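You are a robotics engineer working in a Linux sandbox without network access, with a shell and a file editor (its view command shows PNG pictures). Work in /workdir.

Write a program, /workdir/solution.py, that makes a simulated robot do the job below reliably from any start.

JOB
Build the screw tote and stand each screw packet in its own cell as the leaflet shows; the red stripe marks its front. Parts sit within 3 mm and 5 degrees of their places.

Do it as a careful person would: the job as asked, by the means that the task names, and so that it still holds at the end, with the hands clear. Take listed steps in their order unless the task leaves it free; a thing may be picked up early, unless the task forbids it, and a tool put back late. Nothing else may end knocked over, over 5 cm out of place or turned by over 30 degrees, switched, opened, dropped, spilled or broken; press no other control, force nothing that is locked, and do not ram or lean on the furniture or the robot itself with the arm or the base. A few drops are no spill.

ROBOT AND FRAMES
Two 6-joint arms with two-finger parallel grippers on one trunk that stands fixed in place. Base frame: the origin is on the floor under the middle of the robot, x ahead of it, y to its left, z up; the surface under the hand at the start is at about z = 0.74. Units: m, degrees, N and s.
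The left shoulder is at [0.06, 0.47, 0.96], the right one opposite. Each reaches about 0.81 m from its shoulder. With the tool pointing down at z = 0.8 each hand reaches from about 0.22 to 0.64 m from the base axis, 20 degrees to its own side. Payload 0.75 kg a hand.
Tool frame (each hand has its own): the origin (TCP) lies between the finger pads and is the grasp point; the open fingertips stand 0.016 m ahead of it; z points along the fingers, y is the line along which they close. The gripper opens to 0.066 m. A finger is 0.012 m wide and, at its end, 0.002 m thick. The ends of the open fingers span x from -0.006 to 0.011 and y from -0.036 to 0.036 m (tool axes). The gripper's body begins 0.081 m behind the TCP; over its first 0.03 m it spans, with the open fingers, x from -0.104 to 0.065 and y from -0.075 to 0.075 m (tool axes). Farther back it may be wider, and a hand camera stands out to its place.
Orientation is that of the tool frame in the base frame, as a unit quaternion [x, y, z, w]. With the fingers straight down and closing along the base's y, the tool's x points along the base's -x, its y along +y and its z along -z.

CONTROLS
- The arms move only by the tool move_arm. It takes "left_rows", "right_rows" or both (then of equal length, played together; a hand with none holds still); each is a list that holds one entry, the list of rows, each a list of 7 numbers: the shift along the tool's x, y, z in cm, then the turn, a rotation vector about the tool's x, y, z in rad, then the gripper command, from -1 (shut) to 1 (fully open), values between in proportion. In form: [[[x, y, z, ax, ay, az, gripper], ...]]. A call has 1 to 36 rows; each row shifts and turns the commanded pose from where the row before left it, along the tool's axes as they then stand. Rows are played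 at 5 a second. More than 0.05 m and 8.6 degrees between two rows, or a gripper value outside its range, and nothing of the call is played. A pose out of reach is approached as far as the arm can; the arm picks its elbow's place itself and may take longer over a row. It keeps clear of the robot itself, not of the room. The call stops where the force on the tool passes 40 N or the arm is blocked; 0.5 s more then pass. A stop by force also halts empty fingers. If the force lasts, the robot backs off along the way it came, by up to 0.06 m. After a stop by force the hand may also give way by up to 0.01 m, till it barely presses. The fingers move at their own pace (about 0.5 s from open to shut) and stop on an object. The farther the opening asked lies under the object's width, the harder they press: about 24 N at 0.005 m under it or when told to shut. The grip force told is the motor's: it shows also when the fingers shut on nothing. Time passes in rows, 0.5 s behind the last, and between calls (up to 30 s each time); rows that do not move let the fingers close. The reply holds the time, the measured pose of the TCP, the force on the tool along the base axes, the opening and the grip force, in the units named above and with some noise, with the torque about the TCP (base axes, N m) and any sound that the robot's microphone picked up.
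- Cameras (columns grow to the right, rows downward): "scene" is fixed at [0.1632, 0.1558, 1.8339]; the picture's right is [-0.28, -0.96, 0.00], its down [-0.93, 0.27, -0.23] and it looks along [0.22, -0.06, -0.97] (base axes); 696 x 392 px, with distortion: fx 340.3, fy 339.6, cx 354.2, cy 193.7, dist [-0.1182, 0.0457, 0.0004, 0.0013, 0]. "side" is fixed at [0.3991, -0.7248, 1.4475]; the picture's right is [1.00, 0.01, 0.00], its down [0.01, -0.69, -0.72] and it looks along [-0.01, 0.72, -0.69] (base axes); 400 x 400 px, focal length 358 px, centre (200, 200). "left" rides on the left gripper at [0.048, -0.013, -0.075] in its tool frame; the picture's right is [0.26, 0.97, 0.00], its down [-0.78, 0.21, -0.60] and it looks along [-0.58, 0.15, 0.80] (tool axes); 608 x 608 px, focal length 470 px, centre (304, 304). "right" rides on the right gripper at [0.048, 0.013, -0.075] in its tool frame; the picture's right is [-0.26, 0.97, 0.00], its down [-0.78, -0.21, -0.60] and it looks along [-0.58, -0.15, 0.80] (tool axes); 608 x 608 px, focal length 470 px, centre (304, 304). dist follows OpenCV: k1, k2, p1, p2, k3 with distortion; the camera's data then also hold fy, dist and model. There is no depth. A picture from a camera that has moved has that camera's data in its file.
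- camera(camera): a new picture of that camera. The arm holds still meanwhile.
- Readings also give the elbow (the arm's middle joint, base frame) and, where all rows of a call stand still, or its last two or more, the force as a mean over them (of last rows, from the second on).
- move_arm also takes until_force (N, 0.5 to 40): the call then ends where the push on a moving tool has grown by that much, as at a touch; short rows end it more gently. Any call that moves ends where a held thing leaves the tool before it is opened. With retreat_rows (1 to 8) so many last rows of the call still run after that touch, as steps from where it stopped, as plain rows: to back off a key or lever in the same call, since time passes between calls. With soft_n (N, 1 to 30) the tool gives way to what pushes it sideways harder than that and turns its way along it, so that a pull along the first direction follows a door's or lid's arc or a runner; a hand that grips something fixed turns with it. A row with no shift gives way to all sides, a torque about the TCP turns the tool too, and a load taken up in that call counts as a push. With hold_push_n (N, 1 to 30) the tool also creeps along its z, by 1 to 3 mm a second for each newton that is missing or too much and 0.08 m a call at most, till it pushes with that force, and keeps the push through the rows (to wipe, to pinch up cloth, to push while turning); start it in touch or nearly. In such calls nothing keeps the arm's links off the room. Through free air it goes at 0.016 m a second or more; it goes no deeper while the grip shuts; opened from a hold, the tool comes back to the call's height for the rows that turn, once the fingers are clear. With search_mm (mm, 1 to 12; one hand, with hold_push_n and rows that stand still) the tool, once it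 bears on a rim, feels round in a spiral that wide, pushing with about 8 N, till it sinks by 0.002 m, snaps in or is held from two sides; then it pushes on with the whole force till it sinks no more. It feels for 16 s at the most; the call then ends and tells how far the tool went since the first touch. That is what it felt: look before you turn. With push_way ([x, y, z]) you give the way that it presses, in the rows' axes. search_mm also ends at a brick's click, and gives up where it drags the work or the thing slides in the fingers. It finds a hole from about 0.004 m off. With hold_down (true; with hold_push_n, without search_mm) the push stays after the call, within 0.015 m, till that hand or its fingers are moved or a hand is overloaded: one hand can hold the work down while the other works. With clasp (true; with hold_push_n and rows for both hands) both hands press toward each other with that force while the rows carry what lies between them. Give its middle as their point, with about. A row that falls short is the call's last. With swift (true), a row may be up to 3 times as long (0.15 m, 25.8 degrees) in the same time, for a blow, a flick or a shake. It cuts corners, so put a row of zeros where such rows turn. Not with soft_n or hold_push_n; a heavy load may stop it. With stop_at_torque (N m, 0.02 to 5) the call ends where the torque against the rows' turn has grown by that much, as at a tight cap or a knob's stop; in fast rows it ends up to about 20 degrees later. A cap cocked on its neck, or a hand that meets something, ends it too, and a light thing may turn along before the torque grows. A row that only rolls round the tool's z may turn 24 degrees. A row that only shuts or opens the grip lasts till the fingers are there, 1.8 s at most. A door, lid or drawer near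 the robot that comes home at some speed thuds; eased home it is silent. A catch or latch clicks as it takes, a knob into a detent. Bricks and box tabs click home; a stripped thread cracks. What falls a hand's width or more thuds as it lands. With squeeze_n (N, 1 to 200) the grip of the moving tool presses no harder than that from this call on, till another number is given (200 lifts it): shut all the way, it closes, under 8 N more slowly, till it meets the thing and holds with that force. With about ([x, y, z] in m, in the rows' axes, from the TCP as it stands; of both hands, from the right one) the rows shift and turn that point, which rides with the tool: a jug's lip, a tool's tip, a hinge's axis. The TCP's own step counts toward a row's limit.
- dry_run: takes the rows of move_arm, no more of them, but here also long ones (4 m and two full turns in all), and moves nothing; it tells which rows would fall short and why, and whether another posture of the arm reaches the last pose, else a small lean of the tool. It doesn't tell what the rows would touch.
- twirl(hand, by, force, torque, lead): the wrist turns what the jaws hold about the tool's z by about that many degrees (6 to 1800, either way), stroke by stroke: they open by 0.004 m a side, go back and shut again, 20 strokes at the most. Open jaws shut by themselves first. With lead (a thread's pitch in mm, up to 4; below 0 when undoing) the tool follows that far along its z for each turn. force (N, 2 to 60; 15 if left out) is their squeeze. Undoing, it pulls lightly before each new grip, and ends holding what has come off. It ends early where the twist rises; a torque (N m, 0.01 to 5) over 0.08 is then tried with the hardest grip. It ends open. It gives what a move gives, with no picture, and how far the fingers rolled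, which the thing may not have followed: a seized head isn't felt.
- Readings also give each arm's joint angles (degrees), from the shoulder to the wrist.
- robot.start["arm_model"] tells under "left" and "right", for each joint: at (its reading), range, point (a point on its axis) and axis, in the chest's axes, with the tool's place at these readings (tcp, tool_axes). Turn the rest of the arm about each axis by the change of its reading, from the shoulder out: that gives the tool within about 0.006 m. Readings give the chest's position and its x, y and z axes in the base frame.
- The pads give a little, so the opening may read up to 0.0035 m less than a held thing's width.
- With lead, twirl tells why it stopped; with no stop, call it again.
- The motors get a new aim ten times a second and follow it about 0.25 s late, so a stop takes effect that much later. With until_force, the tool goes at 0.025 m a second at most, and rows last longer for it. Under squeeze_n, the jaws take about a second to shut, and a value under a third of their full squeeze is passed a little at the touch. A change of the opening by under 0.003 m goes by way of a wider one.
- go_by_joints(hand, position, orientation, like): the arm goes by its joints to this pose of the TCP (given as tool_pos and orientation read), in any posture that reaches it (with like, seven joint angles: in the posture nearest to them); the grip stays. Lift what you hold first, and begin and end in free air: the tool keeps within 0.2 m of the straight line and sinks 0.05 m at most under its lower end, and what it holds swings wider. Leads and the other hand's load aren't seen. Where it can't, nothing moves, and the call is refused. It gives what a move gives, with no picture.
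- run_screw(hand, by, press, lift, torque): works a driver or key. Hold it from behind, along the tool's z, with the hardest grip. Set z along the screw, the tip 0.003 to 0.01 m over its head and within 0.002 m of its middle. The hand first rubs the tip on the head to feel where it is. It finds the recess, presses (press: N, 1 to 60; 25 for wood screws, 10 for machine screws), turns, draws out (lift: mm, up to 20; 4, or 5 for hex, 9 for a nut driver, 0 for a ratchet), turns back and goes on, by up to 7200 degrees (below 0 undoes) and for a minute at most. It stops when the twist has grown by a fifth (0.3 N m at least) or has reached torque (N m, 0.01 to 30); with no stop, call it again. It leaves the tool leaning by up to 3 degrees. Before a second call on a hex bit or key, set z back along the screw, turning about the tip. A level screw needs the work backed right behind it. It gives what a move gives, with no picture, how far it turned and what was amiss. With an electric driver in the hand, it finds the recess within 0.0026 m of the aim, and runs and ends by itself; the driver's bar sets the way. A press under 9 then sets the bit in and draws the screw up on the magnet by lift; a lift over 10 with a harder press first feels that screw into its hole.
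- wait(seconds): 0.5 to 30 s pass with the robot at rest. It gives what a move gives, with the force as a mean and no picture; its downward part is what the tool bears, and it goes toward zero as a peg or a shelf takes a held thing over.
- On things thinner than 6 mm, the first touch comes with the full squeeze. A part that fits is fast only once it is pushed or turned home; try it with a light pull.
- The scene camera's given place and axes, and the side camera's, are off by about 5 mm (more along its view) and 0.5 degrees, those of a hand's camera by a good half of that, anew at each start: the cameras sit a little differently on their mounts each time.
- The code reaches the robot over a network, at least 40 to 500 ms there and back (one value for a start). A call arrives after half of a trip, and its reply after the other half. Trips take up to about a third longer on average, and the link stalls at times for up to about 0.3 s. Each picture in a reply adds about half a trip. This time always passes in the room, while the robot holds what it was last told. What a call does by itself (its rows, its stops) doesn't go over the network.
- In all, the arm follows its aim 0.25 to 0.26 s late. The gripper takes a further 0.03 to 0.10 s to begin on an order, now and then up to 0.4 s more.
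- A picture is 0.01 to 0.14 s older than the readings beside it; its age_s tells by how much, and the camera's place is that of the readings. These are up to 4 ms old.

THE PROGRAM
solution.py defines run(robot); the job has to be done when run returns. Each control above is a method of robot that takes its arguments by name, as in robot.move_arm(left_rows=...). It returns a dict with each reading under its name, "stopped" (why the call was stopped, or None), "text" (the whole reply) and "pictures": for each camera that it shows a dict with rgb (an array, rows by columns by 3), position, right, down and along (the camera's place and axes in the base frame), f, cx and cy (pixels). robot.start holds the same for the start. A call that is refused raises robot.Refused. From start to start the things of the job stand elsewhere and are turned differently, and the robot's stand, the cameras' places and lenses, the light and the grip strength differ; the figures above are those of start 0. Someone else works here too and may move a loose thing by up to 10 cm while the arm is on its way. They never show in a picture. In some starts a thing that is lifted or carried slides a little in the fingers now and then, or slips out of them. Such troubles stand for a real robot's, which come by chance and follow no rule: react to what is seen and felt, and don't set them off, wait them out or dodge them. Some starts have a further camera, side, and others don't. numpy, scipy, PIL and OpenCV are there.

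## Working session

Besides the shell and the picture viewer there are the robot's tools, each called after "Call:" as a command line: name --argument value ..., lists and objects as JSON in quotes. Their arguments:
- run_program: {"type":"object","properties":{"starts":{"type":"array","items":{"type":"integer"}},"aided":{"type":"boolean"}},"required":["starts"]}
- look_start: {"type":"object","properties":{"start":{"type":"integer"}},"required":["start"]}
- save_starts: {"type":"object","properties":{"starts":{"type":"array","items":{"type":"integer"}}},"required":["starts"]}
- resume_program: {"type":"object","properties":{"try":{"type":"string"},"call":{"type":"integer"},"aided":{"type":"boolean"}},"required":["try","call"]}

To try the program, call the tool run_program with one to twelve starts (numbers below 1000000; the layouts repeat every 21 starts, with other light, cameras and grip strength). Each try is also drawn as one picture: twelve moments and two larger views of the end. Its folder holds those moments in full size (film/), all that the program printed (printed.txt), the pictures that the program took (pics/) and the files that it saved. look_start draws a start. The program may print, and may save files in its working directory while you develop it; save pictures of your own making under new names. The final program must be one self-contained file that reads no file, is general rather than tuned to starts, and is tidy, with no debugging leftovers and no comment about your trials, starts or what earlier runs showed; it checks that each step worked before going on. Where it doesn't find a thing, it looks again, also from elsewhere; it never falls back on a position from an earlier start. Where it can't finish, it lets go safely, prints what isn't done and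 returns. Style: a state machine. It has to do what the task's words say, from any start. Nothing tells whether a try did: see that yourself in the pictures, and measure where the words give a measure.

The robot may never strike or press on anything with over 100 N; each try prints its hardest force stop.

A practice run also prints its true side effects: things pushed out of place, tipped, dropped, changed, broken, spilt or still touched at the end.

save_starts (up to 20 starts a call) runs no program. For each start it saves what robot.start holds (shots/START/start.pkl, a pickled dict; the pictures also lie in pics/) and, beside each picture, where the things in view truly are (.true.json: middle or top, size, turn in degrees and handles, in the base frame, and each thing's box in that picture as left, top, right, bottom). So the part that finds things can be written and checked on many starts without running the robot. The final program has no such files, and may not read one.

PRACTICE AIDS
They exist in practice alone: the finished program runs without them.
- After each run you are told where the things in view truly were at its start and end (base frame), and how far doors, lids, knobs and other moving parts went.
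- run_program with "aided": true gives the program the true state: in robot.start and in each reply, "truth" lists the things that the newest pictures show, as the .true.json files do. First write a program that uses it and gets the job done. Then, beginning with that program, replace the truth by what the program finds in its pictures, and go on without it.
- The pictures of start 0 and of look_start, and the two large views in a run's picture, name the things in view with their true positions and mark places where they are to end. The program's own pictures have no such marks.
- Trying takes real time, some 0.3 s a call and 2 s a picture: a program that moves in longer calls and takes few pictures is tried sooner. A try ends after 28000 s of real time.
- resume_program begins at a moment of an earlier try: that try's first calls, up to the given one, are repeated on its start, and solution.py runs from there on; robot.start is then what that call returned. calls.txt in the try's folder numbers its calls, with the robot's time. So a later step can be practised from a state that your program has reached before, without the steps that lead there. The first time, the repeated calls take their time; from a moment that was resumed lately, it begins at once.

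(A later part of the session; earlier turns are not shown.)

```bash
cd /workdir && cat src/h_skills.py
```

```text
# ---------------------------------------------------------------------------------------------
# Skills
# ---------------------------------------------------------------------------------------------

NUDGED = [(spread((2, 2, .1), (.1, .1, 1)),), (spread((10, 10, .1), (.1, .1, 6)),)]
# How far a part's leading edge lies from its middle (mm; below zero for a hole), and its tilt (degrees).
LEADS = {'post': (7, 7, 6), 'rail': (0, -4.6, 8), 'packet': (0, 0, 0)}


class Hands:
    def __init__(self, room):
        self.room, self.planner = room, Planner(room)

    def travel(self, arm, joints):
        path = self.planner.route(arm, joints) if self.planner.apart(arm, joints) > .045 else None
        if path is None and not arm.other.held and self.park(arm.other):
            path = self.planner.route(arm, joints)
        if path is None:
            raise Trouble(f'the {arm.side} arm finds no free path')
        arm.follow(path, free=False)

    def park(self, arm, wide=False):
        """Takes the arm out of the way; says whether it had to move."""
        place, way = ([.2, .67, 1.05], 55) if wide else ([.27, .55, 1.0], 0)
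        joints = arm.solve(shift(np.multiply(place, [1, arm.outward, 1])) @ about(2, way * DEG * arm.outward) @ DOWN)
        if arm.joints[0] * arm.outward > joints[0] * arm.outward - 3 * DEG and arm.tool.pose[2, 3] > .98:
            return False
        path = self.planner.route(arm, joints)
        if path is not None:
            arm.follow(path, free=False)
        return path is not None

    def aim(self, arms, points, distance, dislike=None, solids=None):
        """Points the camera of the better placed of the arms at the points."""
        options = []
        for arm in arms:
            with contextlib.suppress(Trouble):
                options.append((*self.planner.viewpoint(arm, points, distance, dislike, solids), arm))
        if not options:
            raise Trouble('no hand finds a place to look from')
        joints, _, arm = min(options, key=lambda option: option[1])
        self.travel(arm, joints)
        arm.set_grip(OPEN)
        return arm

    def look_at(self, *aim):
        return self.room.look(self.aim(*aim))[0]

    def calibrate(self, arm):
        """Looks at the tote's floor in differing postures, which shows the arm's errors."""
        floor, seen, good = self.room.floor, [], 0

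        def dislike(sight, poses):
            return sum(2.5 * np.exp(2 * (sight @ old_sight - 1)) + 2.5 * np.exp(poses[:, :3, 0] @ old_x - 1)
                       for old_sight, old_x in seen) + 4 * np.maximum(sight[:, 2] + (.6 if seen else .9), 0)

        for _ in range(7):
            view = self.look_at([arm], carry(floor.pose, FLOOR.edges[::8, 0]), .27, dislike)
            seen.append((unit(floor.middle - view.frame.pose[:3, 3]), arm.tool.pose[:3, 0]))
            if self.room.follow(view, [floor]).quality > GOOD_FIT:
                self.room.track(view, [floor])
                good += 1
            if good == 4:
                return
        raise Trouble(f'the {arm.side} camera does not find the floor of the tote')

    def inspect(self, thing):
        """Looks at a thing from close by until it is known how it stands."""
        room, seen = self.room, []

        def dislike(sight, _):
            return sum(2 * np.exp(3 * (sight @ old - 1)) for old in seen) + 12 * (sight[:, 2] + .75) ** 2

        for _ in range(4):
            if thing.checked and thing.facing_known:
                return
            view = self.look_at(room.arms, carry(thing.pose, thing.shape.paint), .13 + thing.shape.size, dislike,
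                                room.solids([thing]))
            seen.append(unit(thing.middle - view.frame.pose[:3, 3]))
            room.track(view, [thing])
            room.confirm(view, thing)
        if not thing.checked:
            thing.found = False
            raise Trouble(f'the {thing.name} is not where it was seen')

    def pick(self, thing, move):
        room, arm = self.room, move.arm
        planned = thing.pose
        ready = planned @ move.grasp @ shift(-STAND_OFF * Z)
        self.travel(arm, arm.solve(ready))
        arm.set_grip(next((width for width in (OPEN, .05, .035) if width > move.width and
                           self.planner.gap(arm, arm.joints, width, room.solids()) > .004), opening(thing.shape, move.width)))
        view, = room.look(arm)
        room.track(view, [thing])
        if not room.confirm(view, thing) or np.any(np.abs(offset(planned, thing.pose)) > spread(6, 8)):
            raise Trouble(f'the {thing.name} has moved')
        goal = thing.pose @ move.grasp
        arm.set_grip(opening(thing.shape, move.width))
        arm.glide(goal @ shift(-.025 * Z))
        arm.glide(goal, step=.007)
        arm.settle(goal)
        if norm(offset(arm.tool.pose, goal)[:3]) > 4 * MM:
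            raise Trouble(f'the fingers do not get around the {thing.name}')
        arm.set_grip(0)
        if not -4 * MM < arm.width - move.width < 2 * MM:
            raise Trouble(f'the fingers have not got the {thing.name}')
        arm.held, pinch = thing, arm.tool.pose @ shift(PINCH)
        thing.attach(arm.tool)
        thing.loosen(spread((.4, 1.5, .4), (2, .7, 2)), pinch)
        thing.pin(arm.tool, arm.tool.pose @ inverse(move.grasp), spread((50, .4, 50), (1.2, 50, 1)), pinch)

    def watch_load(self, arm, view):
        """Finds how the held thing lies in the fingers, where it may have slid."""
        pinch = arm.tool.pose @ shift(PINCH)
        arm.held.loosen(spread((.3, .1, .3), (.4, .4, .2)), pinch)
        slacks = [(spread((2, .2, 2), (1, 4, .5)), pinch), (spread((5, .4, 5), (3, 12, 2)), pinch)]
        return self.room.follow(view, [arm.held], slacks)

    def let_go(self, arm, width, parent=None):
        thing, arm.held = arm.held, None
        thing.attach(parent)
        arm.set_grip(width)
        self.back_off(arm)

    @staticmethod
    def back_off(arm):
        start = arm.tool.pose
        near = start @ shift(-.015 * Z)
        arm.follow([*arm.line(near, .005, start), *arm.line(start @ shift(-STAND_OFF * Z), .015, near)])

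    def put(self, move):
        """Sets the held thing down on the table."""
        arm, thing = move.arm, move.arm.held
        self.travel(arm, arm.solve(raised(move.target, .025) @ inverse(thing.local)))
        view, = self.room.look(arm)
        self.room.track(view)
        self.watch_load(arm, view)
        goal = move.target @ inverse(thing.local)
        arm.glide(raised(goal, .005), step=.007)
        arm.glide(raised(goal, -.001), step=.002, free=False)
        self.let_go(arm, opening(thing.shape, move.width))
        self.room.rest(thing)

    def drag_floor(self, stops):
        """Slides the floor along the table, with a fingertip in each of its slots."""
        floor, planner = self.room.floor, self.planner
        poses, solids = np.array([floor.pose, *stops]), self.room.solids([floor])
        costs = sum(planner.crowding(FLOOR, pose, cost, solids, opening, 0)
                    for pose, cost in zip(poses, planner.ease(FLOOR, poses)))
        if not np.isfinite(costs.min()):
            raise Trouble('no hand can draw the floor of the tote near')
        hold = grasps(FLOOR)
        side, index = divmod(costs.argmin(), len(hold.poses))
        arm = self.room.arms[side]
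        self.pick(floor, Carry(arm, hold.poses[index], hold.widths[index], stops[-1], True))
        for stop in stops:
            arm.glide(stop @ inverse(floor.local), step=.008, free=False)
        self.let_go(arm, opening(FLOOR, hold.widths[index]))
        self.room.rest(floor)


class Insertion:
    """Brings the held thing into its seat. The arms are less exact than the fits are tight, so the
    part is tilted, dipped into the opening with one edge, slid against the rim and righted."""

    def __init__(self, hands, move, seat):
        self.hands, self.room, self.planner, self.floor = hands, hands.room, hands.planner, hands.room.floor
        self.arm, self.thing, self.width, self.seat = move.arm, move.arm.held, move.width, seat
        self.watchers = [self.arm]
        *lead, tilt = LEADS.get(seat.shape.kind, (0, 3, 8))
        self.lead, self.tilt = np.array(lead) * MM, tilt * DEG
        self.thing.relabel(inverse(min(seat.shape.symmetries, key=lambda s: norm(offset(self.place @ s, move.target)))))

    @property
    def place(self):
        return self.floor.pose @ self.seat.local

    @property
    def error(self):
        return offset(self.place, self.thing.pose)

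    def tool_for(self, height, aside=(0, 0), way=(0, 0)):
        pivot = np.r_[-self.lead * way, self.seat.shape.corners[:, 2].min()]
        tilt = turn(self.tilt * np.cross(Z, np.sign(pivot)))
        return self.place @ shift(np.r_[aside, height] + pivot) @ tilt @ shift(-pivot) @ inverse(self.thing.local)

    def look(self, *arms):
        """Whether the floor and the held thing are both found."""
        floor = load = False
        for view in self.room.look(*arms):
            floor |= self.room.follow(view, self.room.family(self.floor), NUDGED).quality > GOOD_FIT
            load |= self.hands.watch_load(self.arm, view).quality > GOOD_FIT
        return floor and load

    def call_watcher(self):
        arm, shape = self.arm, self.seat.shape
        points = shape.edges[:, 0]
        points = carry(raised(self.place, self.seat.entry + .003), points[points[:, 2] < points[:, 2].min() + .02][::3])
        arm.claims = arm.solve(np.array([self.tool_for(0), self.tool_for(self.seat.entry, way=self.ways()[0])]))
        try:
            self.hands.aim([arm.other], points, .12 + 1.2 * shape.size, solids=self.room.solids([self.thing]),
                           dislike=lambda sight, _: 8 * (sight[:, 2] + .6) ** 2 + 2 * (sight @ self.place[:3, 0]) ** 2)
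        finally:
            arm.claims = []
        self.watchers = [arm.other, arm]

    def ways(self):
        """The directions in which the part can be tilted, the best first."""
        ways = np.unique(grid((-1, 1), (-1, 1)) * (self.lead != 0), axis=0)
        joints = self.arm.solve(np.array([self.tool_for(self.seat.entry - .003, way=way) for way in ways]))
        gaps = self.planner.gap(self.arm, joints, self.width, self.room.solids([self.thing]))
        merit = np.minimum(gaps / .005, 1) + np.minimum(self.arm.leeway(joints) / (15 * DEG), 1)
        return ways[np.argsort(self.arm.tool_at(joints)[:, 2, 2] - merit)]

    def approach(self):
        arm = self.arm
        self.hands.travel(arm, arm.solve(self.tool_for(self.seat.entry + .018)))
        self.thing.loosen(spread((1, 0, 1), (0, 1, 0)), arm.tool.pose @ shift(PINCH))
        if not self.look(arm) or self.thing.doubt(self.floor)[:2].max() > .4 * MM:
            self.call_watcher()
            if not self.look(arm.other):
                raise Trouble(f'the {self.thing.name} is not seen over the tote')

    def enter(self, way):
        arm, entry = self.arm, self.seat.entry
        arm.glide(self.tool_for(entry + .006, 2.2 * MM * way, way), step=.006)
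        arm.settle(self.tool_for(entry + .003, 2.2 * MM * way, way))
        arm.glide(self.tool_for(entry - .003, 2.2 * MM * way, way), self.tool_for(entry - .006, -4 * MM * way, way),
                  self.tool_for(entry - .008), step=.0018, free=False)
        self.look(*self.watchers)
        error = self.error
        return error[2] + abs(error[4]) * self.seat.shape.corners[:, 0].max() < entry - .003

    def lower(self):
        """Pushes the part down its guides, and pecks where it sticks."""
        stuck = False
        for _ in range(20):
            height, aside = self.error[2], RANDOM.normal(size=2) * .5 * MM * stuck
            goal = max(height - (.007 if stuck else .012), -.003)
            self.arm.glide(*[self.tool_for(height + .002, aside)] * stuck, self.tool_for(goal, aside), step=.003, free=False)
            stuck = bool(self.error[2] > goal + .003)
            if goal < -.002 and self.error[2] < 1.5 * MM:
                return True
        return False

    def run(self):
        self.approach()
        for attempt in range(4):
            ways = self.ways()
            if self.enter(ways[attempt // 2 % len(ways)]) and self.lower():
                self.look(*self.watchers)
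                if np.all(np.abs(self.error) < spread(2, (4, 1.5, 3))):
                    self.hands.let_go(self.arm, release(self.seat.shape, self.width), self.floor)
                    return
            self.arm.glide(raised(self.arm.tool.pose, self.seat.entry + .008 - self.error[2]), step=.004, free=False)
            if len(self.watchers) == 1:
                self.call_watcher()
            self.look(*self.watchers)
        raise Trouble(f'the {self.thing.name} does not go in')
```

```bash
cd /workdir && cat src/i_job.py src/x_draw.py src/y_log.py build.py ed.py dev.py t_dims.py
```

```text
# ---------------------------------------------------------------------------------------------
# The job
# ---------------------------------------------------------------------------------------------

class Seat:
    """A place on the tote's floor, the step that fills it and the height from which it guides its part."""

    def __init__(self, step, shape, place, degrees, entry):
        self.step, self.shape, self.entry = step, shape, entry * MM
        self.local = shift(np.array(place) * MM) @ about(2, degrees * DEG)
        self.thing = None


def frame_seats():
    seats = [Seat(2, POST, (x * POST_X, y * POST_Y, 0), 90 * i, TENON)
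             for i, (x, y) in enumerate(((-1, -1), (1, -1), (1, 1), (-1, 1)))]
    for side in (-1, 1):
        seats += [Seat(3, DIVIDER, (side * SLOT_X, 0, -SLOT_DEPTH), 90, SLOT_DEPTH),
                  Seat(4, SHORT_WALL, (side * POST_X, 0, 0), 90, POST_TOP),
                  Seat(4, LONG_WALL, (0, side * POST_Y, 0), 0, POST_TOP),
                  Seat(6, RAIL, (side * POST_X, 0, POST_TOP), 90, PEG_TOP - POST_TOP)]
    return seats + [Seat(5, HANDLE, (0, 0, 0), 0, 44)]


def read_plan(view):
    """The cell (column, row) of each colour in the leaflet's view from above, or None.
    Row -1 is next to the red stripe."""
    def patches(colour):
        mask = cv2.morphologyEx(view.tint(colour).astype(np.uint8), cv2.MORPH_OPEN, np.ones((4, 4), np.uint8))
        _, _, stats, middles = cv2.connectedComponentsWithStats(mask)
        return sorted((p for p in zip(stats[1:, 4], middles[1:]) if 60 < p[0] < 6000), key=lambda p: -p[0])[:6]

    cells, known, options = grid((-1, 0, 1), (-1, 1), [1]), ('red', 'green', 'blue', 'purple'), []
    for four in itertools.product(*map(patches, known)):
        areas, middles = np.array([p[0] for p in four]), np.array([p[1] for p in four])
        if areas.max() > 2 * areas.min() or np.ptp(middles, axis=0).max() > 5 * math.sqrt(areas.mean()):
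            continue
        for order in map(list, itertools.permutations(range(6), 4)):
            lattice = np.linalg.lstsq(cells[order], middles, None)[0]
            error = np.abs(cells[order] @ lattice - middles).max() / math.sqrt(areas.mean())
            stripe = view.tint('red')[view.index(grid((-.5, 0, .5), np.linspace(-3, -2.3, 8), [1]) @ lattice)]
            if error < .12 and .6 < -np.linalg.det(lattice[:2]) / areas.mean() < 1.5 and stripe.reshape(3, 8).any(1).all():
                rest = sorted(set(range(6)) - set(order), key=lambda i: view.hue[view.index(cells[i] @ lattice)])
                orange, yellow = (view.hue[view.index(cells[i] @ lattice)] for i in rest)
                if view.shows(cells @ lattice).all() and 10 < orange < 35 < yellow < 70:
                    options.append((error, dict(zip(known + ('orange', 'yellow'), cells[order + rest, :2].tolist()))))
    return min(options, key=lambda option: option[0])[1] if options else None


class Job:
    """The state machine. Each state is a method that returns the next one."""

    def __init__(self, robot):
        self.room = Room(robot)
        self.hands = Hands(self.room)
        self.planner = self.hands.planner
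        self.seats = frame_seats()
        self.holder_home = self.site = None
        self.thing = self.move = self.goals = None
        self.state = self.survey

    def run(self):
        while self.state:
            self.state = self.state()

    def survey(self):
        room = self.room
        for arm in room.arms:
            self.hands.park(arm, wide=True)
        view = room.overview()
        room.map_table(view)
        for thing in (room.floor, room.rack, room.holder, *room.small):
            if room.discover(view, thing) and thing in (room.floor, room.rack):
                room.follow(view, room.family(thing))
        return self.calibrate

    def calibrate(self):
        for arm in self.room.arms:
            self.hands.park(arm.other)
            self.hands.calibrate(arm)
        return self.read_leaflet

    def read_leaflet(self):
        shape, pose = self.room.leaflet
        points = carry(pose, grid(shape.boxes[0, 1, 0] * np.array([.25, .45, .65]), [-.004], (.04, .08)))
        seen = []

        def dislike(sight, _):
            return 4 * (1 - sight @ rotate(pose, unit(Y - .6 * Z))) + sum(2 * np.exp(8 * (sight @ old - 1)) for old in seen)

        for _ in range(5):
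            view = self.hands.look_at(self.room.arms, points, .27, dislike)
            seen.append(unit(points.mean(0) - view.frame.pose[:3, 3]))
            self.room.track(view)
            plan = read_plan(view)
            if plan:
                self.seats += [Seat(7, PACKETS[colour], (column * CELL_X, row * CELL_Y, 0), 0, 62)
                               for colour, (column, row) in plan.items()]
                return self.make_room
        raise Trouble('the plan on the leaflet cannot be read')

    def floor_way(self):
        """The stops on the floor's way to a site between the arms, and the poses that it sweeps."""
        room, start = self.room, self.room.floor.pose
        rack = Solids.of(room.family(room.rack))
        square = about(2, math.copysign(math.pi / 2, heading(start)))
        for y in np.arange(.01, -.15, -.01):
            sites = shift(grid(np.arange(.32, .5, .005), [y], [start[2, 3]])) @ square
            site = sites[np.argmax(room.inside_table(carry(sites, FLOOR.corners)).min(1) > 0)]
            for stops in ([site], [shift((start - site)[0, 3] * .8 * X) @ site, site]):
                swept = np.concatenate([a @ motion(np.linspace(0, 1, 9)[1:, None] * offset(a, b))
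                                        for a, b in itertools.pairwise([start, *stops])])
                gaps = [rack.distance(carry(pose, FLOOR.edges[:, 0])).min() for pose in (start, *swept)]
                if gaps[-1] > .03 and min(gaps) > min(gaps[0] - .003, .02):
                    return stops, swept
        raise Trouble('there is no site for the tote between the arms')

    def make_room(self):
        """Sets aside what stands between the floor and the site, where both hands reach every seat."""
        room = self.room
        if self.holder_home is None:
            self.holder_home = room.holder.pose
        stops, swept = self.floor_way()
        reserved = [(FLOOR, pose) for pose in swept]
        way, site = Solids(reserved[2:]), Solids(reserved[-1:])
        for thing in room.small[::-1] + [room.holder]:
            points = carry(thing.pose, thing.shape.edges[:, 0]) * [1, 1, 0] + TABLE_Z * Z
            in_holder = thing.shape is POST and Solids.of([room.holder]).distance(points).min() <= 0
            if thing.found and (in_holder or way.distance(points).min() < .015 or site.distance(points).min() < .03):
                self.hands.inspect(thing)
                goals, costs = self.planner.places(thing, [level(thing.pose)], reserved, lambda spots: (
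                    norm(spots - thing.middle, axis=1) + 10 * (.12 - site.distance(spots, .12)) +
                    10 * np.maximum(np.min([norm(spots - arm.shoulder, axis=1) for arm in room.arms], 0) - .58, 0)), 30)
                self.thing, self.move, self.goals = thing, self.planner.carry(thing, goals, costs, reserved=reserved), None
                return self.pick
        self.hands.drag_floor(stops)
        self.site = stops[-1]
        return self.choose

    def choose(self):
        """Picks the next part in the leaflet's order and plans its move."""
        room = self.room
        open_seats = [seat for seat in self.seats if not seat.thing]
        if not open_seats:
            return None
        due = [seat for seat in open_seats if seat.step == min(seat.step for seat in open_seats)]
        loose = [thing for thing in room.present if not thing.seat and any(seat.shape is thing.shape for seat in due)]
        thing = self.thing if self.thing in loose else min(loose, key=lambda t: norm(t.middle - room.floor.middle))
        self.hands.inspect(room.floor)
        self.hands.inspect(thing)
        self.goals = [seat for seat in due if seat.shape is thing.shape]
        goals = np.concatenate([room.floor.pose @ seat.local @ thing.shape.symmetries for seat in self.goals])
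        self.thing, self.move = thing, self.planner.carry(thing, goals, rise=self.goals[0].entry + .015)
        return self.pick

    def pick(self):
        arm = self.move.arm
        self.hands.pick(self.thing, self.move)
        arm.glide(raised(arm.tool.pose, .025), step=.006)
        return self.insert if self.goals and self.move.final else self.set_down

    def set_down(self):
        self.hands.put(self.move)
        return self.make_room if self.site is None else self.choose

    def insert(self):
        target = carry(inverse(self.room.floor.pose) @ self.move.target, self.thing.shape.middle)
        seat = min(self.goals, key=lambda seat: norm(seat.local[:2, 3] - target[:2]))
        insertion = Insertion(self.hands, self.move, seat)
        insertion.run()
        self.thing.reset(self.room.floor, seat.local, spread((.5, .5, .3), 1))
        for view in self.room.look(*insertion.watchers):
            self.room.follow(view, self.room.family(self.room.floor), NUDGED)
        seat.thing, self.thing.seat = self.thing, seat
        return self.choose


def run(robot):
    Job(robot).run()
import pickle,io,zlib
def draw(view,things,scale=1,focus=None):
    im=np.clip(view.image[...,::-1].clip(0)**.8*255,0,255).astype(np.uint8)
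    im=cv2.resize(im,None,fx=scale,fy=scale,interpolation=cv2.INTER_CUBIC)
    cs,_=cv2.findContours(cv2.resize(view.covered,None,fx=scale,fy=scale,interpolation=0),cv2.RETR_LIST,cv2.CHAIN_APPROX_SIMPLE);cv2.drawContours(im,cs,-1,(255,128,0),1)
    so=Solids.of(things)
    for t in (focus or things):
        ch=view.visible(t.shape,t.pose,so)
        if not len(ch): continue
        p,n,_,_=view.outline(t.shape,t.pose,ch);u=view.project(p);d,f=view.trace(u,n,2)[:2]
        for a,b,c in zip(u,d,f): cv2.circle(im,tuple((((a+.5)*scale-.5)*16).astype(int)),14,(0,255,0) if c and abs(b)<.9 else (255,0,255),-1,cv2.LINE_AA,4)
    return im
class _P(pickle.Pickler):
    def persistent_id(s,o):
        if isinstance(o,(Shape,type)):
            for k,v in globals().items():
                if v is o and k!='Rotation': return k
            for k,v in PACKETS.items():
                if v is o: return 'P'+':'+k
        if o is s.robot: return 'robot'
class _U(pickle.Unpickler):
    def persistent_load(s,k): return s.robot if k=='robot' else PACKETS[k[2:]] if k[:2]=='P:' else globals()[k]
def freeze(o,robot):
    f=io.BytesIO();p=_P(f);p.robot=robot;p.dump(o);return zlib.compress(f.getvalue(),1)
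def thaw(b,robot=None):
    u=_U(io.BytesIO(zlib.decompress(b)));u.robot=robot;return u.load()
Arm.claims=[];Arm.lesson=None
import time as _t,traceback as _tb,os as _os
np.set_printoptions(linewidth=200,suppress=True,precision=2)
class DEV: n=1;t=0;job=None;f=None;pic=0;moves=[];stop=None;truth=None;robot=None;views=[];t0=_t.time();resume=None;exp=None
def log(*a):
    if DEV.f is None: DEV.f=open('log.txt','w')
    print(f'[{DEV.n} {DEV.t:.0f}]',*a,file=DEV.f,flush=True)
def six(v): return np.r_[v[:3]/MM,v[3:]/DEG].round(2)
def flush():
    for name,v,room,pic in DEV.views:
        cv2.imwrite(f'o{name}.jpg',draw(v,room.present),[1,88])
    DEV.views.clear()
class Proxy:
    def __init__(s,r): s.r=r;s.start=r.start;s.Refused=r.Refused
    def __getattr__(s,k):
        def f(**kw):
            if k!='camera': flush()
            r=getattr(s.r,k)(**kw);DEV.n+=1;DEV.t=r.get('time_s',DEV.t)
            if k=='camera': DEV.truth=r.get('truth');r['pictures'][kw['camera']]['n']=DEV.n
            else:
                DEV.last=r;odd={a:b for a,b in r.items() if not a.startswith(('left_','right_','chest','text','time_s','pictures','truth')) and b and 'joints allow' not in a}
                if odd: log('REPLY',odd)
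            return r
        return f
def wrap(cls,name):
    def deco(fn):
        old=getattr(cls,name);new=lambda s,*a,**k:fn(old,s,*a,**k);new.__name__=name;setattr(cls,name,new)
    return deco
@wrap(Room,'view')
def _(old,s,pic,frame):
    v=old(s,pic,frame);v.n=pic.get('n',0);DEV.views.append((f'{v.n:04d}',v,s,pic))
    s2=s.belief.cov;s.belief.cov=s2.astype(np.float32) if 0 else s2
    open(f'v{v.n:04d}.snap','wb').write(freeze((s,frame,{k:x for k,x in pic.items() if k!='rgb'}),DEV.robot));return v
@wrap(Room,'follow')
def _(old,s,v,th,*a):
    b=inverse(v.frame.pose)@th[0].pose;f=old(s,v,th,*a)
    log(f'    fit@{v.n} {th[0].name} n{f.count} q{f.quality:.2f} z{f.state@f.state:.0f}',six(offset(b,inverse(v.frame.pose)@th[0].pose)).round(1));return f
@wrap(Room,'sight')
def _(old,s,v,th,*a):
    r=old(s,v,th,*a);log(f'    sight@{v.n} {th.name} {r[1]:.2f}',r[0][:3,3]/MM);return r
@wrap(Arm,'follow')
def _(old,s,path,*a,**k):
    q=s.joints;c,way=s.commands(path);r=old(s,path,*a,**k);DEV.moves.append((s.side,DEV.n,q,path[-1],c[-1],way,s.joints,s.held and s.held.name,len(path),path[-1]-(path[-2] if len(path)>1 else q)))
    log(f'      move {s.side} rows{len(path)} to',(s.tool.pose[:3,3]/MM).round(1),'err',((s.tool.pose-s.tool_at(path[-1]))[:3,3]/MM).round(1),'dq',(s.joints-path[-1])/DEG,'w',s.width);return r
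@wrap(Planner,'carry')
def _(old,s,th,*a,**k):
    t=_t.process_time();m=old(s,th,*a,**k);ln=lambda p:round(math.degrees(math.acos(np.clip(-(p@m.grasp)[2,2],-1,1))))
    log(f'  PLAN {th.name} {m.arm.side} from',(th.middle/MM).round(),'to',(m.target[:3,3]/MM).round(),'lean',ln(th.pose),ln(m.target),'at',(carry(m.grasp,PINCH)/MM).round(),'w',m.width,'final',m.final,s.note,f'{_t.process_time()-t:.1f}s');return m
@wrap(Insertion,'look')
def _(old,s,*a):
    r=old(s,*a);log('  ERR',s.thing.name,r,six(s.error),'sd',six(s.thing.doubt(s.floor)));return r
def _state(name):
    @wrap(Job,name)
    def _(old,s):
        log('STATE',name,s.thing and s.thing.name,f'real {_t.time()-DEV.t0:.0f} cpu {_t.process_time():.0f}');open(f's{DEV.n:04d}_{name}.snap','wb').write(freeze(s,DEV.robot))
        if name=='choose' and s.thing and s.thing.seat: log('  SEATED',s.thing.name,six(offset(s.thing.seat.local,s.thing.local)))
        if DEV.stop and DEV.stop(s,name): raise KeyboardInterrupt
        try: return old(s)
        except Trouble as e: log('TROUBLE',e);raise
for _n in [k for k,v in vars(Job).items() if callable(v) and v.__code__.co_argcount==1 and k not in('run','floor_way') and k[0]!='_']: _state(_n)
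def run(robot):
    DEV.robot=robot=Proxy(robot)
    try:
        if DEV.resume:
            import base64;job=thaw(base64.b64decode(DEV.resume),robot)
        else: job=Job(robot)
        DEV.job=job
        DEV.exp(job) if DEV.exp else job.run()
    except KeyboardInterrupt: pass
    except Exception as e: log('CRASH',repr(e),[f'{f.name}:{f.line}' for f in _tb.extract_tb(e.__traceback__) if f.name not in('_','<lambda>','run')][-3:]);print('CRASH',repr(e))
    flush();pickle.dump(DEV.moves,open('moves.pkl','wb'));log('END',f'real {_t.time()-DEV.t0:.0f}')
"""build.py final | build.py [-r snapfile] [-x extra.py] [-s 'stop expr of (j,n)']"""
import sys,glob,base64
a=sys.argv[1:];s='\n\n'.join(open(f).read() for f in sorted(glob.glob('src/[a-w]_*.py')))
if a!=['final']:
    s+='\n\n'+open('src/x_draw.py').read()+open('src/y_log.py').read();o=dict(zip(a[::2],a[1::2]))
    if '-x' in o: s+=open(o['-x']).read()
    if '-s' in o: s+=f"DEV.stop=lambda j,n:{o['-s']}\n"
    if '-r' in o: s+=f"DEV.resume={base64.b64encode(open(o['-r'],'rb').read())!r}\n"
compile(s,'solution.py','exec');open('solution.py','w').write(s)
def sub(f,*pairs):
    p=[g for g in __import__('glob').glob(f'/workdir/src/{f}_*.py')][0];s=open(p).read()
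    for a,b in zip(pairs[::2],pairs[1::2]):
        if isinstance(a,tuple):
            assert s.count(a[0])==1,(s.count(a[0]),a[0]);i=s.index(a[0]);j=s.index(a[1],i+1) if a[1] else len(s);s=s[:i]+b+s[j:]
        else:
            assert s.count(a)==1,(s.count(a),a);s=s.replace(a,b)
    open(p,'w').write(s)
"""offline helpers: from dev import *"""
import glob,pickle,json,sys,time,types
import numpy as np,cv2
from mont import mont
def source(dev=False): return '\n\n'.join(open(f).read() for f in sorted(glob.glob('/workdir/src/[a-w]_*.py')))
S=types.ModuleType('sol');sys.modules['sol']=S
open('/tmp/sol.py','w').write(source()+'\n\n'+open('/workdir/src/x_draw.py').read());exec(compile(open('/tmp/sol.py').read(),'/tmp/sol.py','exec'),S.__dict__)
globals().update({k:v for k,v in S.__dict__.items() if not k.startswith('__')})
np.set_printoptions(linewidth=200,suppress=True,precision=2)
class Fake:
    class Refused(Exception): pass
    def __init__(s,start): s.start=start
import os
def picfile(run,n):
    """the picture taken by log call n"""
    calls=[l.split() for l in open(f'{run}/calls.txt')];k=sum(c[3]=='camera' for c in calls[:n-1+FIRST(run)])-sum(c[3]=='camera' for c in calls[:FIRST(run)])
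    fs=sorted((f for f in glob.glob(f'{run}/pics/*.png') if not os.path.basename(f).startswith('000')),key=lambda f:int(os.path.basename(f).split('_')[0]))
    return fs[k-1]
def FIRST(run): return 0
def snap(run,n):
    if not run.startswith('runs'): run=glob.glob(f'/workdir/runs/{run}*')[0]
    room,frame,pic=thaw(open(f'{run}/v{n:04d}.snap','rb').read())
    vs=sorted(glob.glob(f'{run}/v*.snap'));k=vs.index(f'{run}/v{n:04d}.snap')
    fs=sorted((f for f in glob.glob(f'{run}/pics/*.png')),key=lambda f:int(os.path.basename(f).split('_')[0]))
    pic['rgb']=cv2.imread(fs[k-len(vs)])[...,::-1].copy();return room,room.view(pic,frame)
from dims import *
D=Dims();kinds=sys.argv[1].split(',')
for run in sys.argv[2:]:
    run=glob.glob(f'runs/{run}*')[0]
    for f in sorted(glob.glob(run+'/v*.snap')):
        room,v=snap(run,int(f[-9:-5]))
        if not v.frame.parent: continue
        for t in room.present:
            if t.shape.kind in kinds and t.checked and t.facing_known and norm(t.middle-v.frame.pose[:3,3])<.15+t.shape.size*1.5:
                t.loosen(spread(.5,.5));f=Fit(v,[t],room.present)
                if f.quality>.6 and f.count>30: f.accept();D.add(v,room.present,[t],5)
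for k in kinds: print(k);D.show(k)
```

```bash
cd /workdir && ls runs/021_start0 | grep -v "^[osv][0-9]" ; ls runs/021_start0/film; grep "ERR\|PLAN\|SEATED\|TROUBLE\|CRASH\|REPLY\|END" runs/021_start0/log.txt | cut -c1-170 | tail -60; cat dims.py
```

```text
calls.txt
film
film.png
log.txt
moves.pkl
pics
printed.txt
solution.py
00_249s.png
01_298s.png
02_334s.png
03_394s.png
04_443s.png
05_523s.png
06_581s.png
07_685s.png
08_761s.png
09_898s.png
10_995s.png
11_1159s.png
[140 549]   ERR divider True [ 0.15 -0.52 -0.71 -0.11 -0.02  0.09] sd [0.37 0.2  0.31 0.26 0.4  0.13]
[144 554]   SEATED divider [ 0.17  0.15 -0.85  0.69  0.09  0.16]
[144 554]   PLAN divider left from [551. 399. 775.] to [323. -21. 749.] lean 1 0 at [13.  0. 40.] w 0.006 final True (np.float64(0.4), np.int64(0)) 0.2s
[159 594]   ERR divider True [ 0.12 -1.35 27.31 -2.22  0.38  0.04] sd [1.44 0.22 0.93 0.21 1.07 0.33]
[161 600]   ERR divider True [-0.07 -0.13 29.02 -1.28 -0.03  0.15] sd [0.13 0.35 0.2  0.34 0.18 0.23]
[168 613]   ERR divider True [-0.38 -0.27  2.71 -0.33 -0.01 -0.15] sd [0.42 0.43 0.35 0.48 0.44 0.16]
[171 616]   ERR divider True [ 0.55 -0.86 -0.98  0.55 -0.04 -0.13] sd [0.42 0.51 0.35 0.57 0.44 0.16]
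[175 622]   SEATED divider [ 0.36  0.19 -0.63  0.9   0.18  0.37]
[175 622]   PLAN long wall left from [375. 306. 770.] to [261.  12. 758.] lean 0 0 at [ 0.  0. 31.] w 0.006 final True (np.float64(0.0), np.int64(0)) 0.3s
[189 658]   ERR long wall True [-0.97 -1.4  61.46  0.13  0.42  0.4 ] sd [1.39 0.22 1.   0.21 1.17 0.26]
[191 667]   ERR long wall True [-0.74 -0.7  62.74  0.47  0.24  0.39] sd [0.22 0.33 0.23 0.38 0.19 0.27]
[197 679]   ERR long wall True [-1.69  0.37 35.64 -0.1   1.07 -0.33] sd [0.41 0.16 0.35 0.2  0.45 0.17]
[202 687]   ERR long wall True [ 0.81  1.19 -0.33  0.22  0.   -0.34] sd [0.61 0.32 0.39 0.43 0.46 0.16]
[206 693]   SEATED long wall [ 0.   -0.3  -0.27 -1.49 -0.17 -0.18]
[206 693]   PLAN long wall left from [410. 324. 770.] to [385.  11. 758.] lean 0 0 at [ 0.  0. 31.] w 0.006 final True (np.float64(0.0), np.int64(0)) 0.3s
[219 722]   ERR long wall True [-0.85 -2.53 62.15 -0.39 -0.13 -0.1 ] sd [1.39 0.2  1.   0.21 1.19 0.24]
[221 725]   ERR long wall True [-0.92 -1.99 63.71 -0.09 -0.02 -0.11] sd [0.21 0.37 0.17 0.41 0.14 0.24]
[228 739]   ERR long wall True [ 0.4  -1.43 38.04  0.06 -0.1  -0.22] sd [0.41 0.16 0.31 0.19 0.4  0.14]
[234 749]   ERR long wall True [ 0.91 -0.13  0.59  0.1   0.06 -0.29] sd [0.6  0.14 0.34 0.2  0.4  0.16]
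[238 754]   SEATED long wall [ 0.    0.28  0.23  0.52  0.08 -0.01]
[238 754]   PLAN short wall left from [445. 343. 770.] to [324. 118. 758.] lean 0 0 at [ 0.  0. 31.] w 0.006 final True (np.float64(0.0), np.int64(0)) 0.2s
[251 785]   ERR short wall True [-1.31 -0.14 61.28  0.02  0.1   0.09] sd [1.38 0.2  0.97 0.21 1.18 0.25]
[253 792]   ERR short wall True [-1.06  0.38 61.99 -0.11  0.11  0.06] sd [0.15 0.32 0.19 0.35 0.19 0.23]
[260 805]   ERR short wall True [-1.4  -0.82 37.03 -0.25  0.58  0.29] sd [0.39 0.13 0.31 0.18 0.41 0.14]
[266 815]   ERR short wall True [ 0.14 -1.17  0.39  0.29 -0.02 -0.05] sd [0.6  0.21 0.33 0.2  0.42 0.14]
[270 821]   SEATED short wall [-0.   -0.73  0.33  0.06  0.17  0.13]
[270 821]   PLAN short wall left from [481. 362. 770.] to [322. -96. 758.] lean 30 30 at [-15.   0.  31.] w 0.006 final True (np.float64(2.7), np.int64(0)) 0.3s
[283 853]   ERR short wall True [-4.48  0.82 56.85  0.5   1.62 -0.67] sd [0.79 0.19 0.75 0.25 0.75 0.26]
[285 858]   ERR short wall True [-6.1   1.93 56.77  0.39  2.78 -0.36] sd [0.14 0.32 0.18 0.33 0.21 0.29]
[292 871]   ERR short wall True [-4.14  0.16 37.5  -0.21  0.91  0.05] sd [0.39 0.16 0.35 0.19 0.4  0.16]
[298 882]   ERR short wall True [-0.95 -0.63  0.38  0.15 -0.11 -0.44] sd [0.6  0.16 0.34 0.26 0.48 0.21]
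[302 888]   SEATED short wall [-0.   -0.    0.14  0.6  -0.19 -0.15]
[302 888]   PLAN handle left from [587. 418. 806.] to [323.  11. 758.] lean 0 0 at [  0.   0. 104.] w 0.006 final True (np.float64(0.0), np.int64(0)) 0.1s
[315 918]   ERR handle True [-0.26 -1.67 61.18  0.    0.33 -0.38] sd [1.35 0.19 1.37 0.13 1.1  0.19]
[317 928]   ERR handle True [ 1.74 -0.35 62.26  0.07 -0.43 -0.3 ] sd [0.13 0.25 0.13 0.2  0.1  0.17]
[323 941]   ERR handle True [-5.84 -0.57 39.33 -0.05  2.85 -0.12] sd [0.68 0.16 0.32 0.11 0.37 0.13]
[326 945]   ERR handle True [-3.83  0.47 58.89  0.31  2.5  -0.02] sd [0.88 0.16 0.49 0.11 0.48 0.13]
[333 961]   ERR handle True [ 2.11  0.1  37.11  0.3  -0.39 -0.31] sd [0.77 0.26 0.31 0.16 0.4  0.14]
[338 970]   ERR handle True [-0.5  -0.85 -1.28 -1.37  1.79  0.43] sd [1.45 0.2  1.21 0.13 0.96 0.19]
[341 975]   ERR handle True [-1.48  0.8  55.84 -0.32 -0.16  0.43] sd [0.69 0.17 0.32 0.13 0.36 0.13]
[348 991]   ERR handle True [13.61  0.35 37.62 -0.05 -3.88 -0.25] sd [0.69 0.14 0.32 0.11 0.36 0.14]
[351 995]   ERR handle True [15.79  1.67 53.29  0.15 -4.08 -0.41] sd [0.7  0.16 0.31 0.1  0.37 0.12]
[357 1009]   ERR handle True [ 2.    0.03 36.53 -0.12 -0.32 -0.17] sd [0.78 0.2  0.31 0.12 0.41 0.14]
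[364 1022]   ERR handle True [ 0.78  0.71 -0.7  -0.2  -0.07 -0.1 ] sd [1.31 0.69 0.5  0.38 0.66 0.19]
[368 1027]   SEATED handle [-0.01 -0.21  0.29  1.26 -0.09  0.07]
[368 1027]   PLAN rail right from [ 500. -360.  748.] to [322. -96. 803.] lean 0 0 at [-20.   0.   8.] w 0.022 final True (np.float64(1.2), np.int64(0)) 0.1s
[381 1059]   ERR rail True [-1.07  0.71 35.24 -0.21 -0.01 -0.55] sd [0.61 0.36 0.87 0.76 0.52 0.22]
[384 1066]   ERR rail True [-1.31  1.12 36.91  0.11  0.61 -0.8 ] sd [0.19 0.41 0.28 0.45 0.18 0.25]
[389 1076]   ERR rail True [ 0.56 -1.47  9.38 -0.39 -0.88  0.51] sd [0.28 0.27 0.39 0.5  0.33 0.18]
[392 1080]   ERR rail True [ 0.82 -0.09  1.73 -0.16 -0.12  0.34] sd [0.27 0.25 0.38 0.5  0.33 0.17]
[396 1085]   SEATED rail [-0.36 -0.49  0.47 -0.3  -0.12  0.25]
[396 1085]   PLAN rail left from [360. 480. 748.] to [324. 119. 802.] lean 0 0 at [20.  0.  8.] w 0.022 final True (np.float64(1.5), np.int64(0)) 0.1s
[408 1110]   ERR rail True [ 1.02  0.7  37.71  0.42  0.03 -0.11] sd [0.62 0.35 0.87 0.74 0.5  0.22]
[411 1116]   ERR rail True [ 0.64  1.22 38.33  0.54 -0.22 -0.05] sd [0.12 0.27 0.2  0.5  0.18 0.24]
[418 1128]   ERR rail True [-0.12  0.31 13.9  -0.76  1.33 -0.06] sd [0.3  0.33 0.4  0.53 0.33 0.23]
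[423 1136]   ERR rail True [ 0.02 -0.83  1.21  0.09  0.22  0.07] sd [0.27 0.29 0.4  0.54 0.32 0.22]
[427 1142]   SEATED rail [ 0.03 -0.52  0.48  0.47 -0.14 -0.11]
[433 1158] TROUBLE no way is found to move the purple packet
[433 1158] CRASH Trouble('no way is found to move the purple packet') ['choose:self.thing, self.move = thing, self.planner.carry(thing, goals, rise=self.goals[0].entry + 
[433 1158] END real 1234
from dev import *
class Dims:
    def __init__(s): s.rows={}
    def add(s,v,things,focus=None,reach=4):
        so=Solids.of(things)
        for t in focus or things:
            ch=v.visible(t.shape,t.pose,so)
            if len(ch)<10: continue
            p,n,_,side=v.outline(t.shape,t.pose,ch);u=v.project(p);d,f=v.trace(u,n,reach,.03);L=inverse(v.frame.pose)@t.pose
            J=np.stack([dot(v.project(p+L[:3,k]*MM)-u,n) for k in range(3)],1)
            for g in np.unique(t.shape.segment[ch]):
                m=(t.shape.segment[ch]==g)&f&(p[:,2]<.33)
                if m.sum()>=1+(t.shape.kind!='rail'): s.rows.setdefault((t.shape.kind,g),[t.shape,[]])[1].append([*J[m].mean(0),np.median(d[m]),side[m].mean()])
    def show(s,kind,least=2):
        for (k,g),(sh,r) in sorted(s.rows.items(),key=lambda x:x[0]):
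            if k!=kind or len(r)<least: continue
            r=np.array(r);e=sh.edges[sh.segment==g];w=np.ones(len(r))
            if sh.radius[sh.segment==g].any(): print(' peg radius +',np.median(r[:,3]*r[:,4]/norm(r[:,:3],axis=1)).round(2));continue
            for _ in range(4):
                C=np.linalg.inv(r[:,:3].T*w@r[:,:3]/.09+np.eye(3));x=C@(r[:,:3].T@(w*r[:,3]))/.09;w=1/(1+((r[:,3]-r[:,:3]@x)/.7)**2)
            m=e[:,0].mean(0)*1000
            print(' ',len(r),' '.join('~%.0f'%m[i] if abs(e[0,1,i])>.99 else f'{m[i]:.1f}{x[i]:+.1f}'+('?' if C[i,i]>.3**2 else '') for i in range(3)),end=' |')
        print()
```

View /workdir/runs/021_start0/film.png

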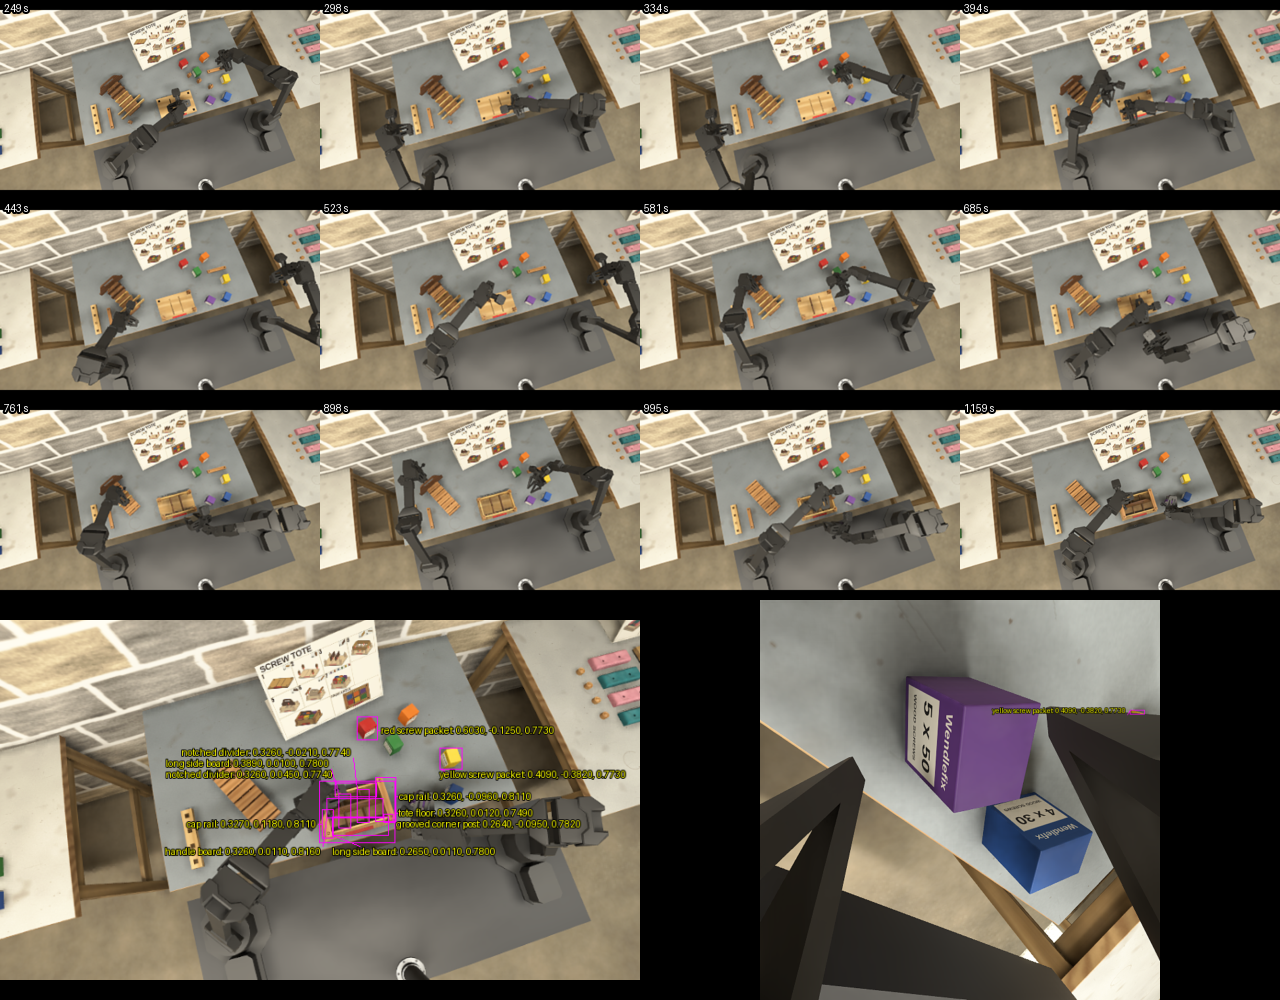

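```bash
cd /workdir && python3 t_dims.py packet,handle,divider 021 012 2>&1 | cut -c1-3000
```

```text
packet

handle
  10 29.7-0.1 -3.0-0.1 ~11 |  7 ~33 -3.0-0.3 22.0+0.5 |  12 ~68 -3.0-0.0 0.0+0.8 |  10 101.5+0.5? -3.0+0.2 1.5-0.5? |  12 103.0-0.1 -3.0+0.1 ~24 |  10 ~98 3.0-0.2 44.0-0.1 |  11 ~98 -3.0+0.2 44.0-0.7 |  3 78.0+0.2? 3.0-0.1 75.0+0.1? |  15 78.0-0.5? -3.0+0.2 75.0-0.2? |  6 56.0-0.2? -3.0+0.3 111.0-0.3? |  15 ~-0 3.0-0.0 116.0-0.2 |  11 ~-0 -3.0+0.1 116.0-0.3 |  9 -78.0+0.9? -3.0+0.6 75.0-0.4? |  8 ~-98 3.0+0.4? 44.0-0.5 |  8 ~-98 -3.0+0.9? 44.0-1.1 |  8 -103.0+0.1? -3.0+0.1? ~24 |  6 -101.5-0.5? -3.0-0.2? 1.5-0.5? |  8 ~-68 -3.0-0.0 0.0+0.3 |  8 ~-33 -3.0+0.4 22.0+0.1 |  8 -29.7+0.4 -3.0+0.1? ~11 |  11 ~-0 -3.0+0.1 0.0+0.5 |  12 ~-0 -3.0+0.2 73.0+0.2 |  16 ~-0 -3.0+0.0 98.0+0.3 |
divider
  9 58.0-0.0 3.0-0.2 ~27 |  3 58.0-0.2 -3.0+0.1 ~27 |  2 56.5+0.4? -3.0+1.3 51.5+0.4? |  17 ~29 3.0-0.1 53.0-0.2 |  15 ~29 -3.0+0.1 53.0-0.1 |  4 3.3+0.0 3.0-0.2 ~41 |  6 3.3+0.4 -3.0+0.4 ~41 |  5 ~-0 3.0+0.1 30.0+1.8 |  7 ~-0 -3.0-0.2 30.0+1.3 |  12 -3.3-0.2 3.0+0.1 ~42 |  6 -3.3-0.2 -3.0+0.1 ~42 |  18 ~-29 3.0-0.1 53.0-0.2 |  19 ~-29 -3.0+0.1 53.0-0.0 |  8 -56.5-0.1? 3.0+0.1 51.5+0.1? |  8 -58.0-0.1? 3.0-0.3? ~26 |  4 -58.0+0.0 -3.0+0.1 ~26 |
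```

```bash
cd /workdir && tail -32 runs/021_start0/log.txt | cut -c1-200; ls runs/021_start0/o04*; cat mont.py
```

```text
[416 1128]       move left rows18 to [346.9 118.3 835.2] err [ 0.4 -0.5  2. ] dq [ 0.06 -0.3   0.09 -0.17 -0.16  0.14] w 0.0211
[418 1128]     fit@417 floor n426 q0.84 z3 [-0.1 -0.  -0.1 -0.  -0.  -0. ]
[418 1128]     fit@417 rail n100 q0.98 z9 [-0.3  0.3  0.8 -0.1  1.  -0.2]
[418 1128]     fit@418 floor n40 q0.70 z1 [ 1.5  0.5 -0.1 -0.   0.   0.2]
[418 1128]     fit@418 rail n30 q1.00 z2 [-0.  -0.1 -0.1 -0.2  0.4  0.3]
[418 1128]   ERR rail True [-0.12  0.31 13.9  -0.76  1.33 -0.06] sd [0.3  0.33 0.4  0.53 0.33 0.23]
[419 1132]       move left rows5 to [346.4 118.7 823.9] err [-0.2  1.5 -0.2] dq [ 0.07 -0.11  0.24  0.07  0.01 -0.05] w 0.0211
[420 1134]       move left rows2 to [347.6 116.7 823.8] err [ 0.9 -0.6  4.7] dq [ 0.05 -0.58 -0.02 -0.02  0.15  0.38] w 0.0211
[421 1136]       move left rows5 to [346.8 118.1 823. ] err [0.7 1.  3.9] dq [ 0.09 -0.57  0.14  0.17  0.26 -0.05] w 0.0211
[423 1136]     fit@422 floor n350 q0.87 z20 [-1.2 -0.2  0.   0.  -0.1 -0.3]
[423 1136]     fit@422 rail n95 q0.94 z0 [ 0.1 -0.  -0.   0.3  0.   0.1]
[423 1136]     fit@423 floor n36 q0.78 z1 [ 0.8  0.6 -0.1  0.   0.   0.4]
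[423 1136]     fit@423 rail n28 q1.00 z0 [ 0.   0.   0.  -0.2  0.2 -0.1]
[423 1136]   ERR rail True [ 0.02 -0.83  1.21  0.09  0.22  0.07] sd [0.27 0.29 0.4  0.54 0.32 0.22]
[425 1142]       move left rows7 to [346.  117.5 877.8] err [ 0.3 -0.3  4.3] dq [ 0.03 -0.64  0.17 -0.05 -0.12  0.25] w 0.0289
[427 1142]     fit@426 floor n465 q0.84 z13 [-0.8 -0.4  0.2  0.1 -0.  -0.3]
[427 1142]     fit@427 floor n121 q0.75 z2 [-0.2  0.   0.   0.   0.  -0. ]
[427 1142] STATE choose rail real 1217 cpu 40
[427 1142]   SEATED rail [ 0.03 -0.52  0.48  0.47 -0.14 -0.11]
[428 1147]       move right rows12 to [ 277.  -264.8  845.5] err [ 0.3 -0.4 -0.9] dq [-0.03  0.11  0.1  -0.03 -0.3   0.29] w 0.0659
[429 1147]     fit@429 floor n392 q0.93 z15 [ 0.4 -0.6 -0.3 -0.1  0.2  0.1]
[429 1147]     sight@429 purple packet 0.69 [ 287.86 -218.6   740.  ]
[429 1147]     fit@429 purple packet n79 q0.76 z2 [ 0.2 -0.2 -0.2 -0.  -0.1 -0.3]
[430 1154]       move right rows19 to [ 332.6 -188.2  836.1] err [ 0.5 -0.1 -1.8] dq [-0.09  0.32 -0.16  0.05 -0.02 -0.2 ] w 0.0659
[431 1154]     fit@431 purple packet n93 q0.96 z8 [ 1.6  0.3 -0.4  0.2  0.2 -0. ]
[432 1158]       move right rows13 to [ 263.8 -177.9  841.3] err [-0.9 -0.1 -1.9] dq [-0.02  0.19  0.05  0.3  -0.23 -0.46] w 0.0659
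[433 1158]     sight@433 blue packet 0.54 [ 277.58 -337.88  740.  ]
[433 1158]     fit@433 blue packet n83 q0.90 z4 [   0.9   -1.1   -0.6    0.     0.2 -176.9]
[433 1158]     fit@433 purple packet n93 q0.92 z3 [ 0.6  0.2 -0.5 -0.2  0.1  0.1]
[433 1158] TROUBLE no way is found to move the purple packet
[433 1158] CRASH Trouble('no way is found to move the purple packet') ['choose:self.thing, self.move = thing, self.planner.carry(thing, goals, rise=self.goals[0].entry + .015)', "carry:raise Trouble(f
[433 1158] END real 1234
runs/021_start0/o0408.jpg
runs/021_start0/o0411.jpg
runs/021_start0/o0417.jpg
runs/021_start0/o0418.jpg
runs/021_start0/o0422.jpg
runs/021_start0/o0423.jpg
runs/021_start0/o0426.jpg
runs/021_start0/o0427.jpg
runs/021_start0/o0429.jpg
runs/021_start0/o0431.jpg
runs/021_start0/o0433.jpg
import sys,cv2,numpy as np
def mont(ims,cols,scale=1,out='v/m.png',labels=None):
    ims=[cv2.imread(i) if isinstance(i,str) else i for i in ims]
    ims=[cv2.resize(i,None,fx=scale,fy=scale,interpolation=cv2.INTER_CUBIC if scale>1 else cv2.INTER_AREA) for i in ims]
    h=max(i.shape[0] for i in ims);w=max(i.shape[1] for i in ims)
    rows=(len(ims)+cols-1)//cols
    M=np.zeros((rows*h,cols*w,3),np.uint8)
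    for k,i in enumerate(ims):
        M[k//cols*h:k//cols*h+i.shape[0],k%cols*w:k%cols*w+i.shape[1]]=i
        if labels: cv2.putText(M,str(labels[k]),(k%cols*w+3,k//cols*h+16),0,0.55,(0,255,255),2)
    cv2.imwrite(out,M)
if __name__=='__main__':
    mont(sys.argv[4:],int(sys.argv[2]),float(sys.argv[3]),sys.argv[1])
```

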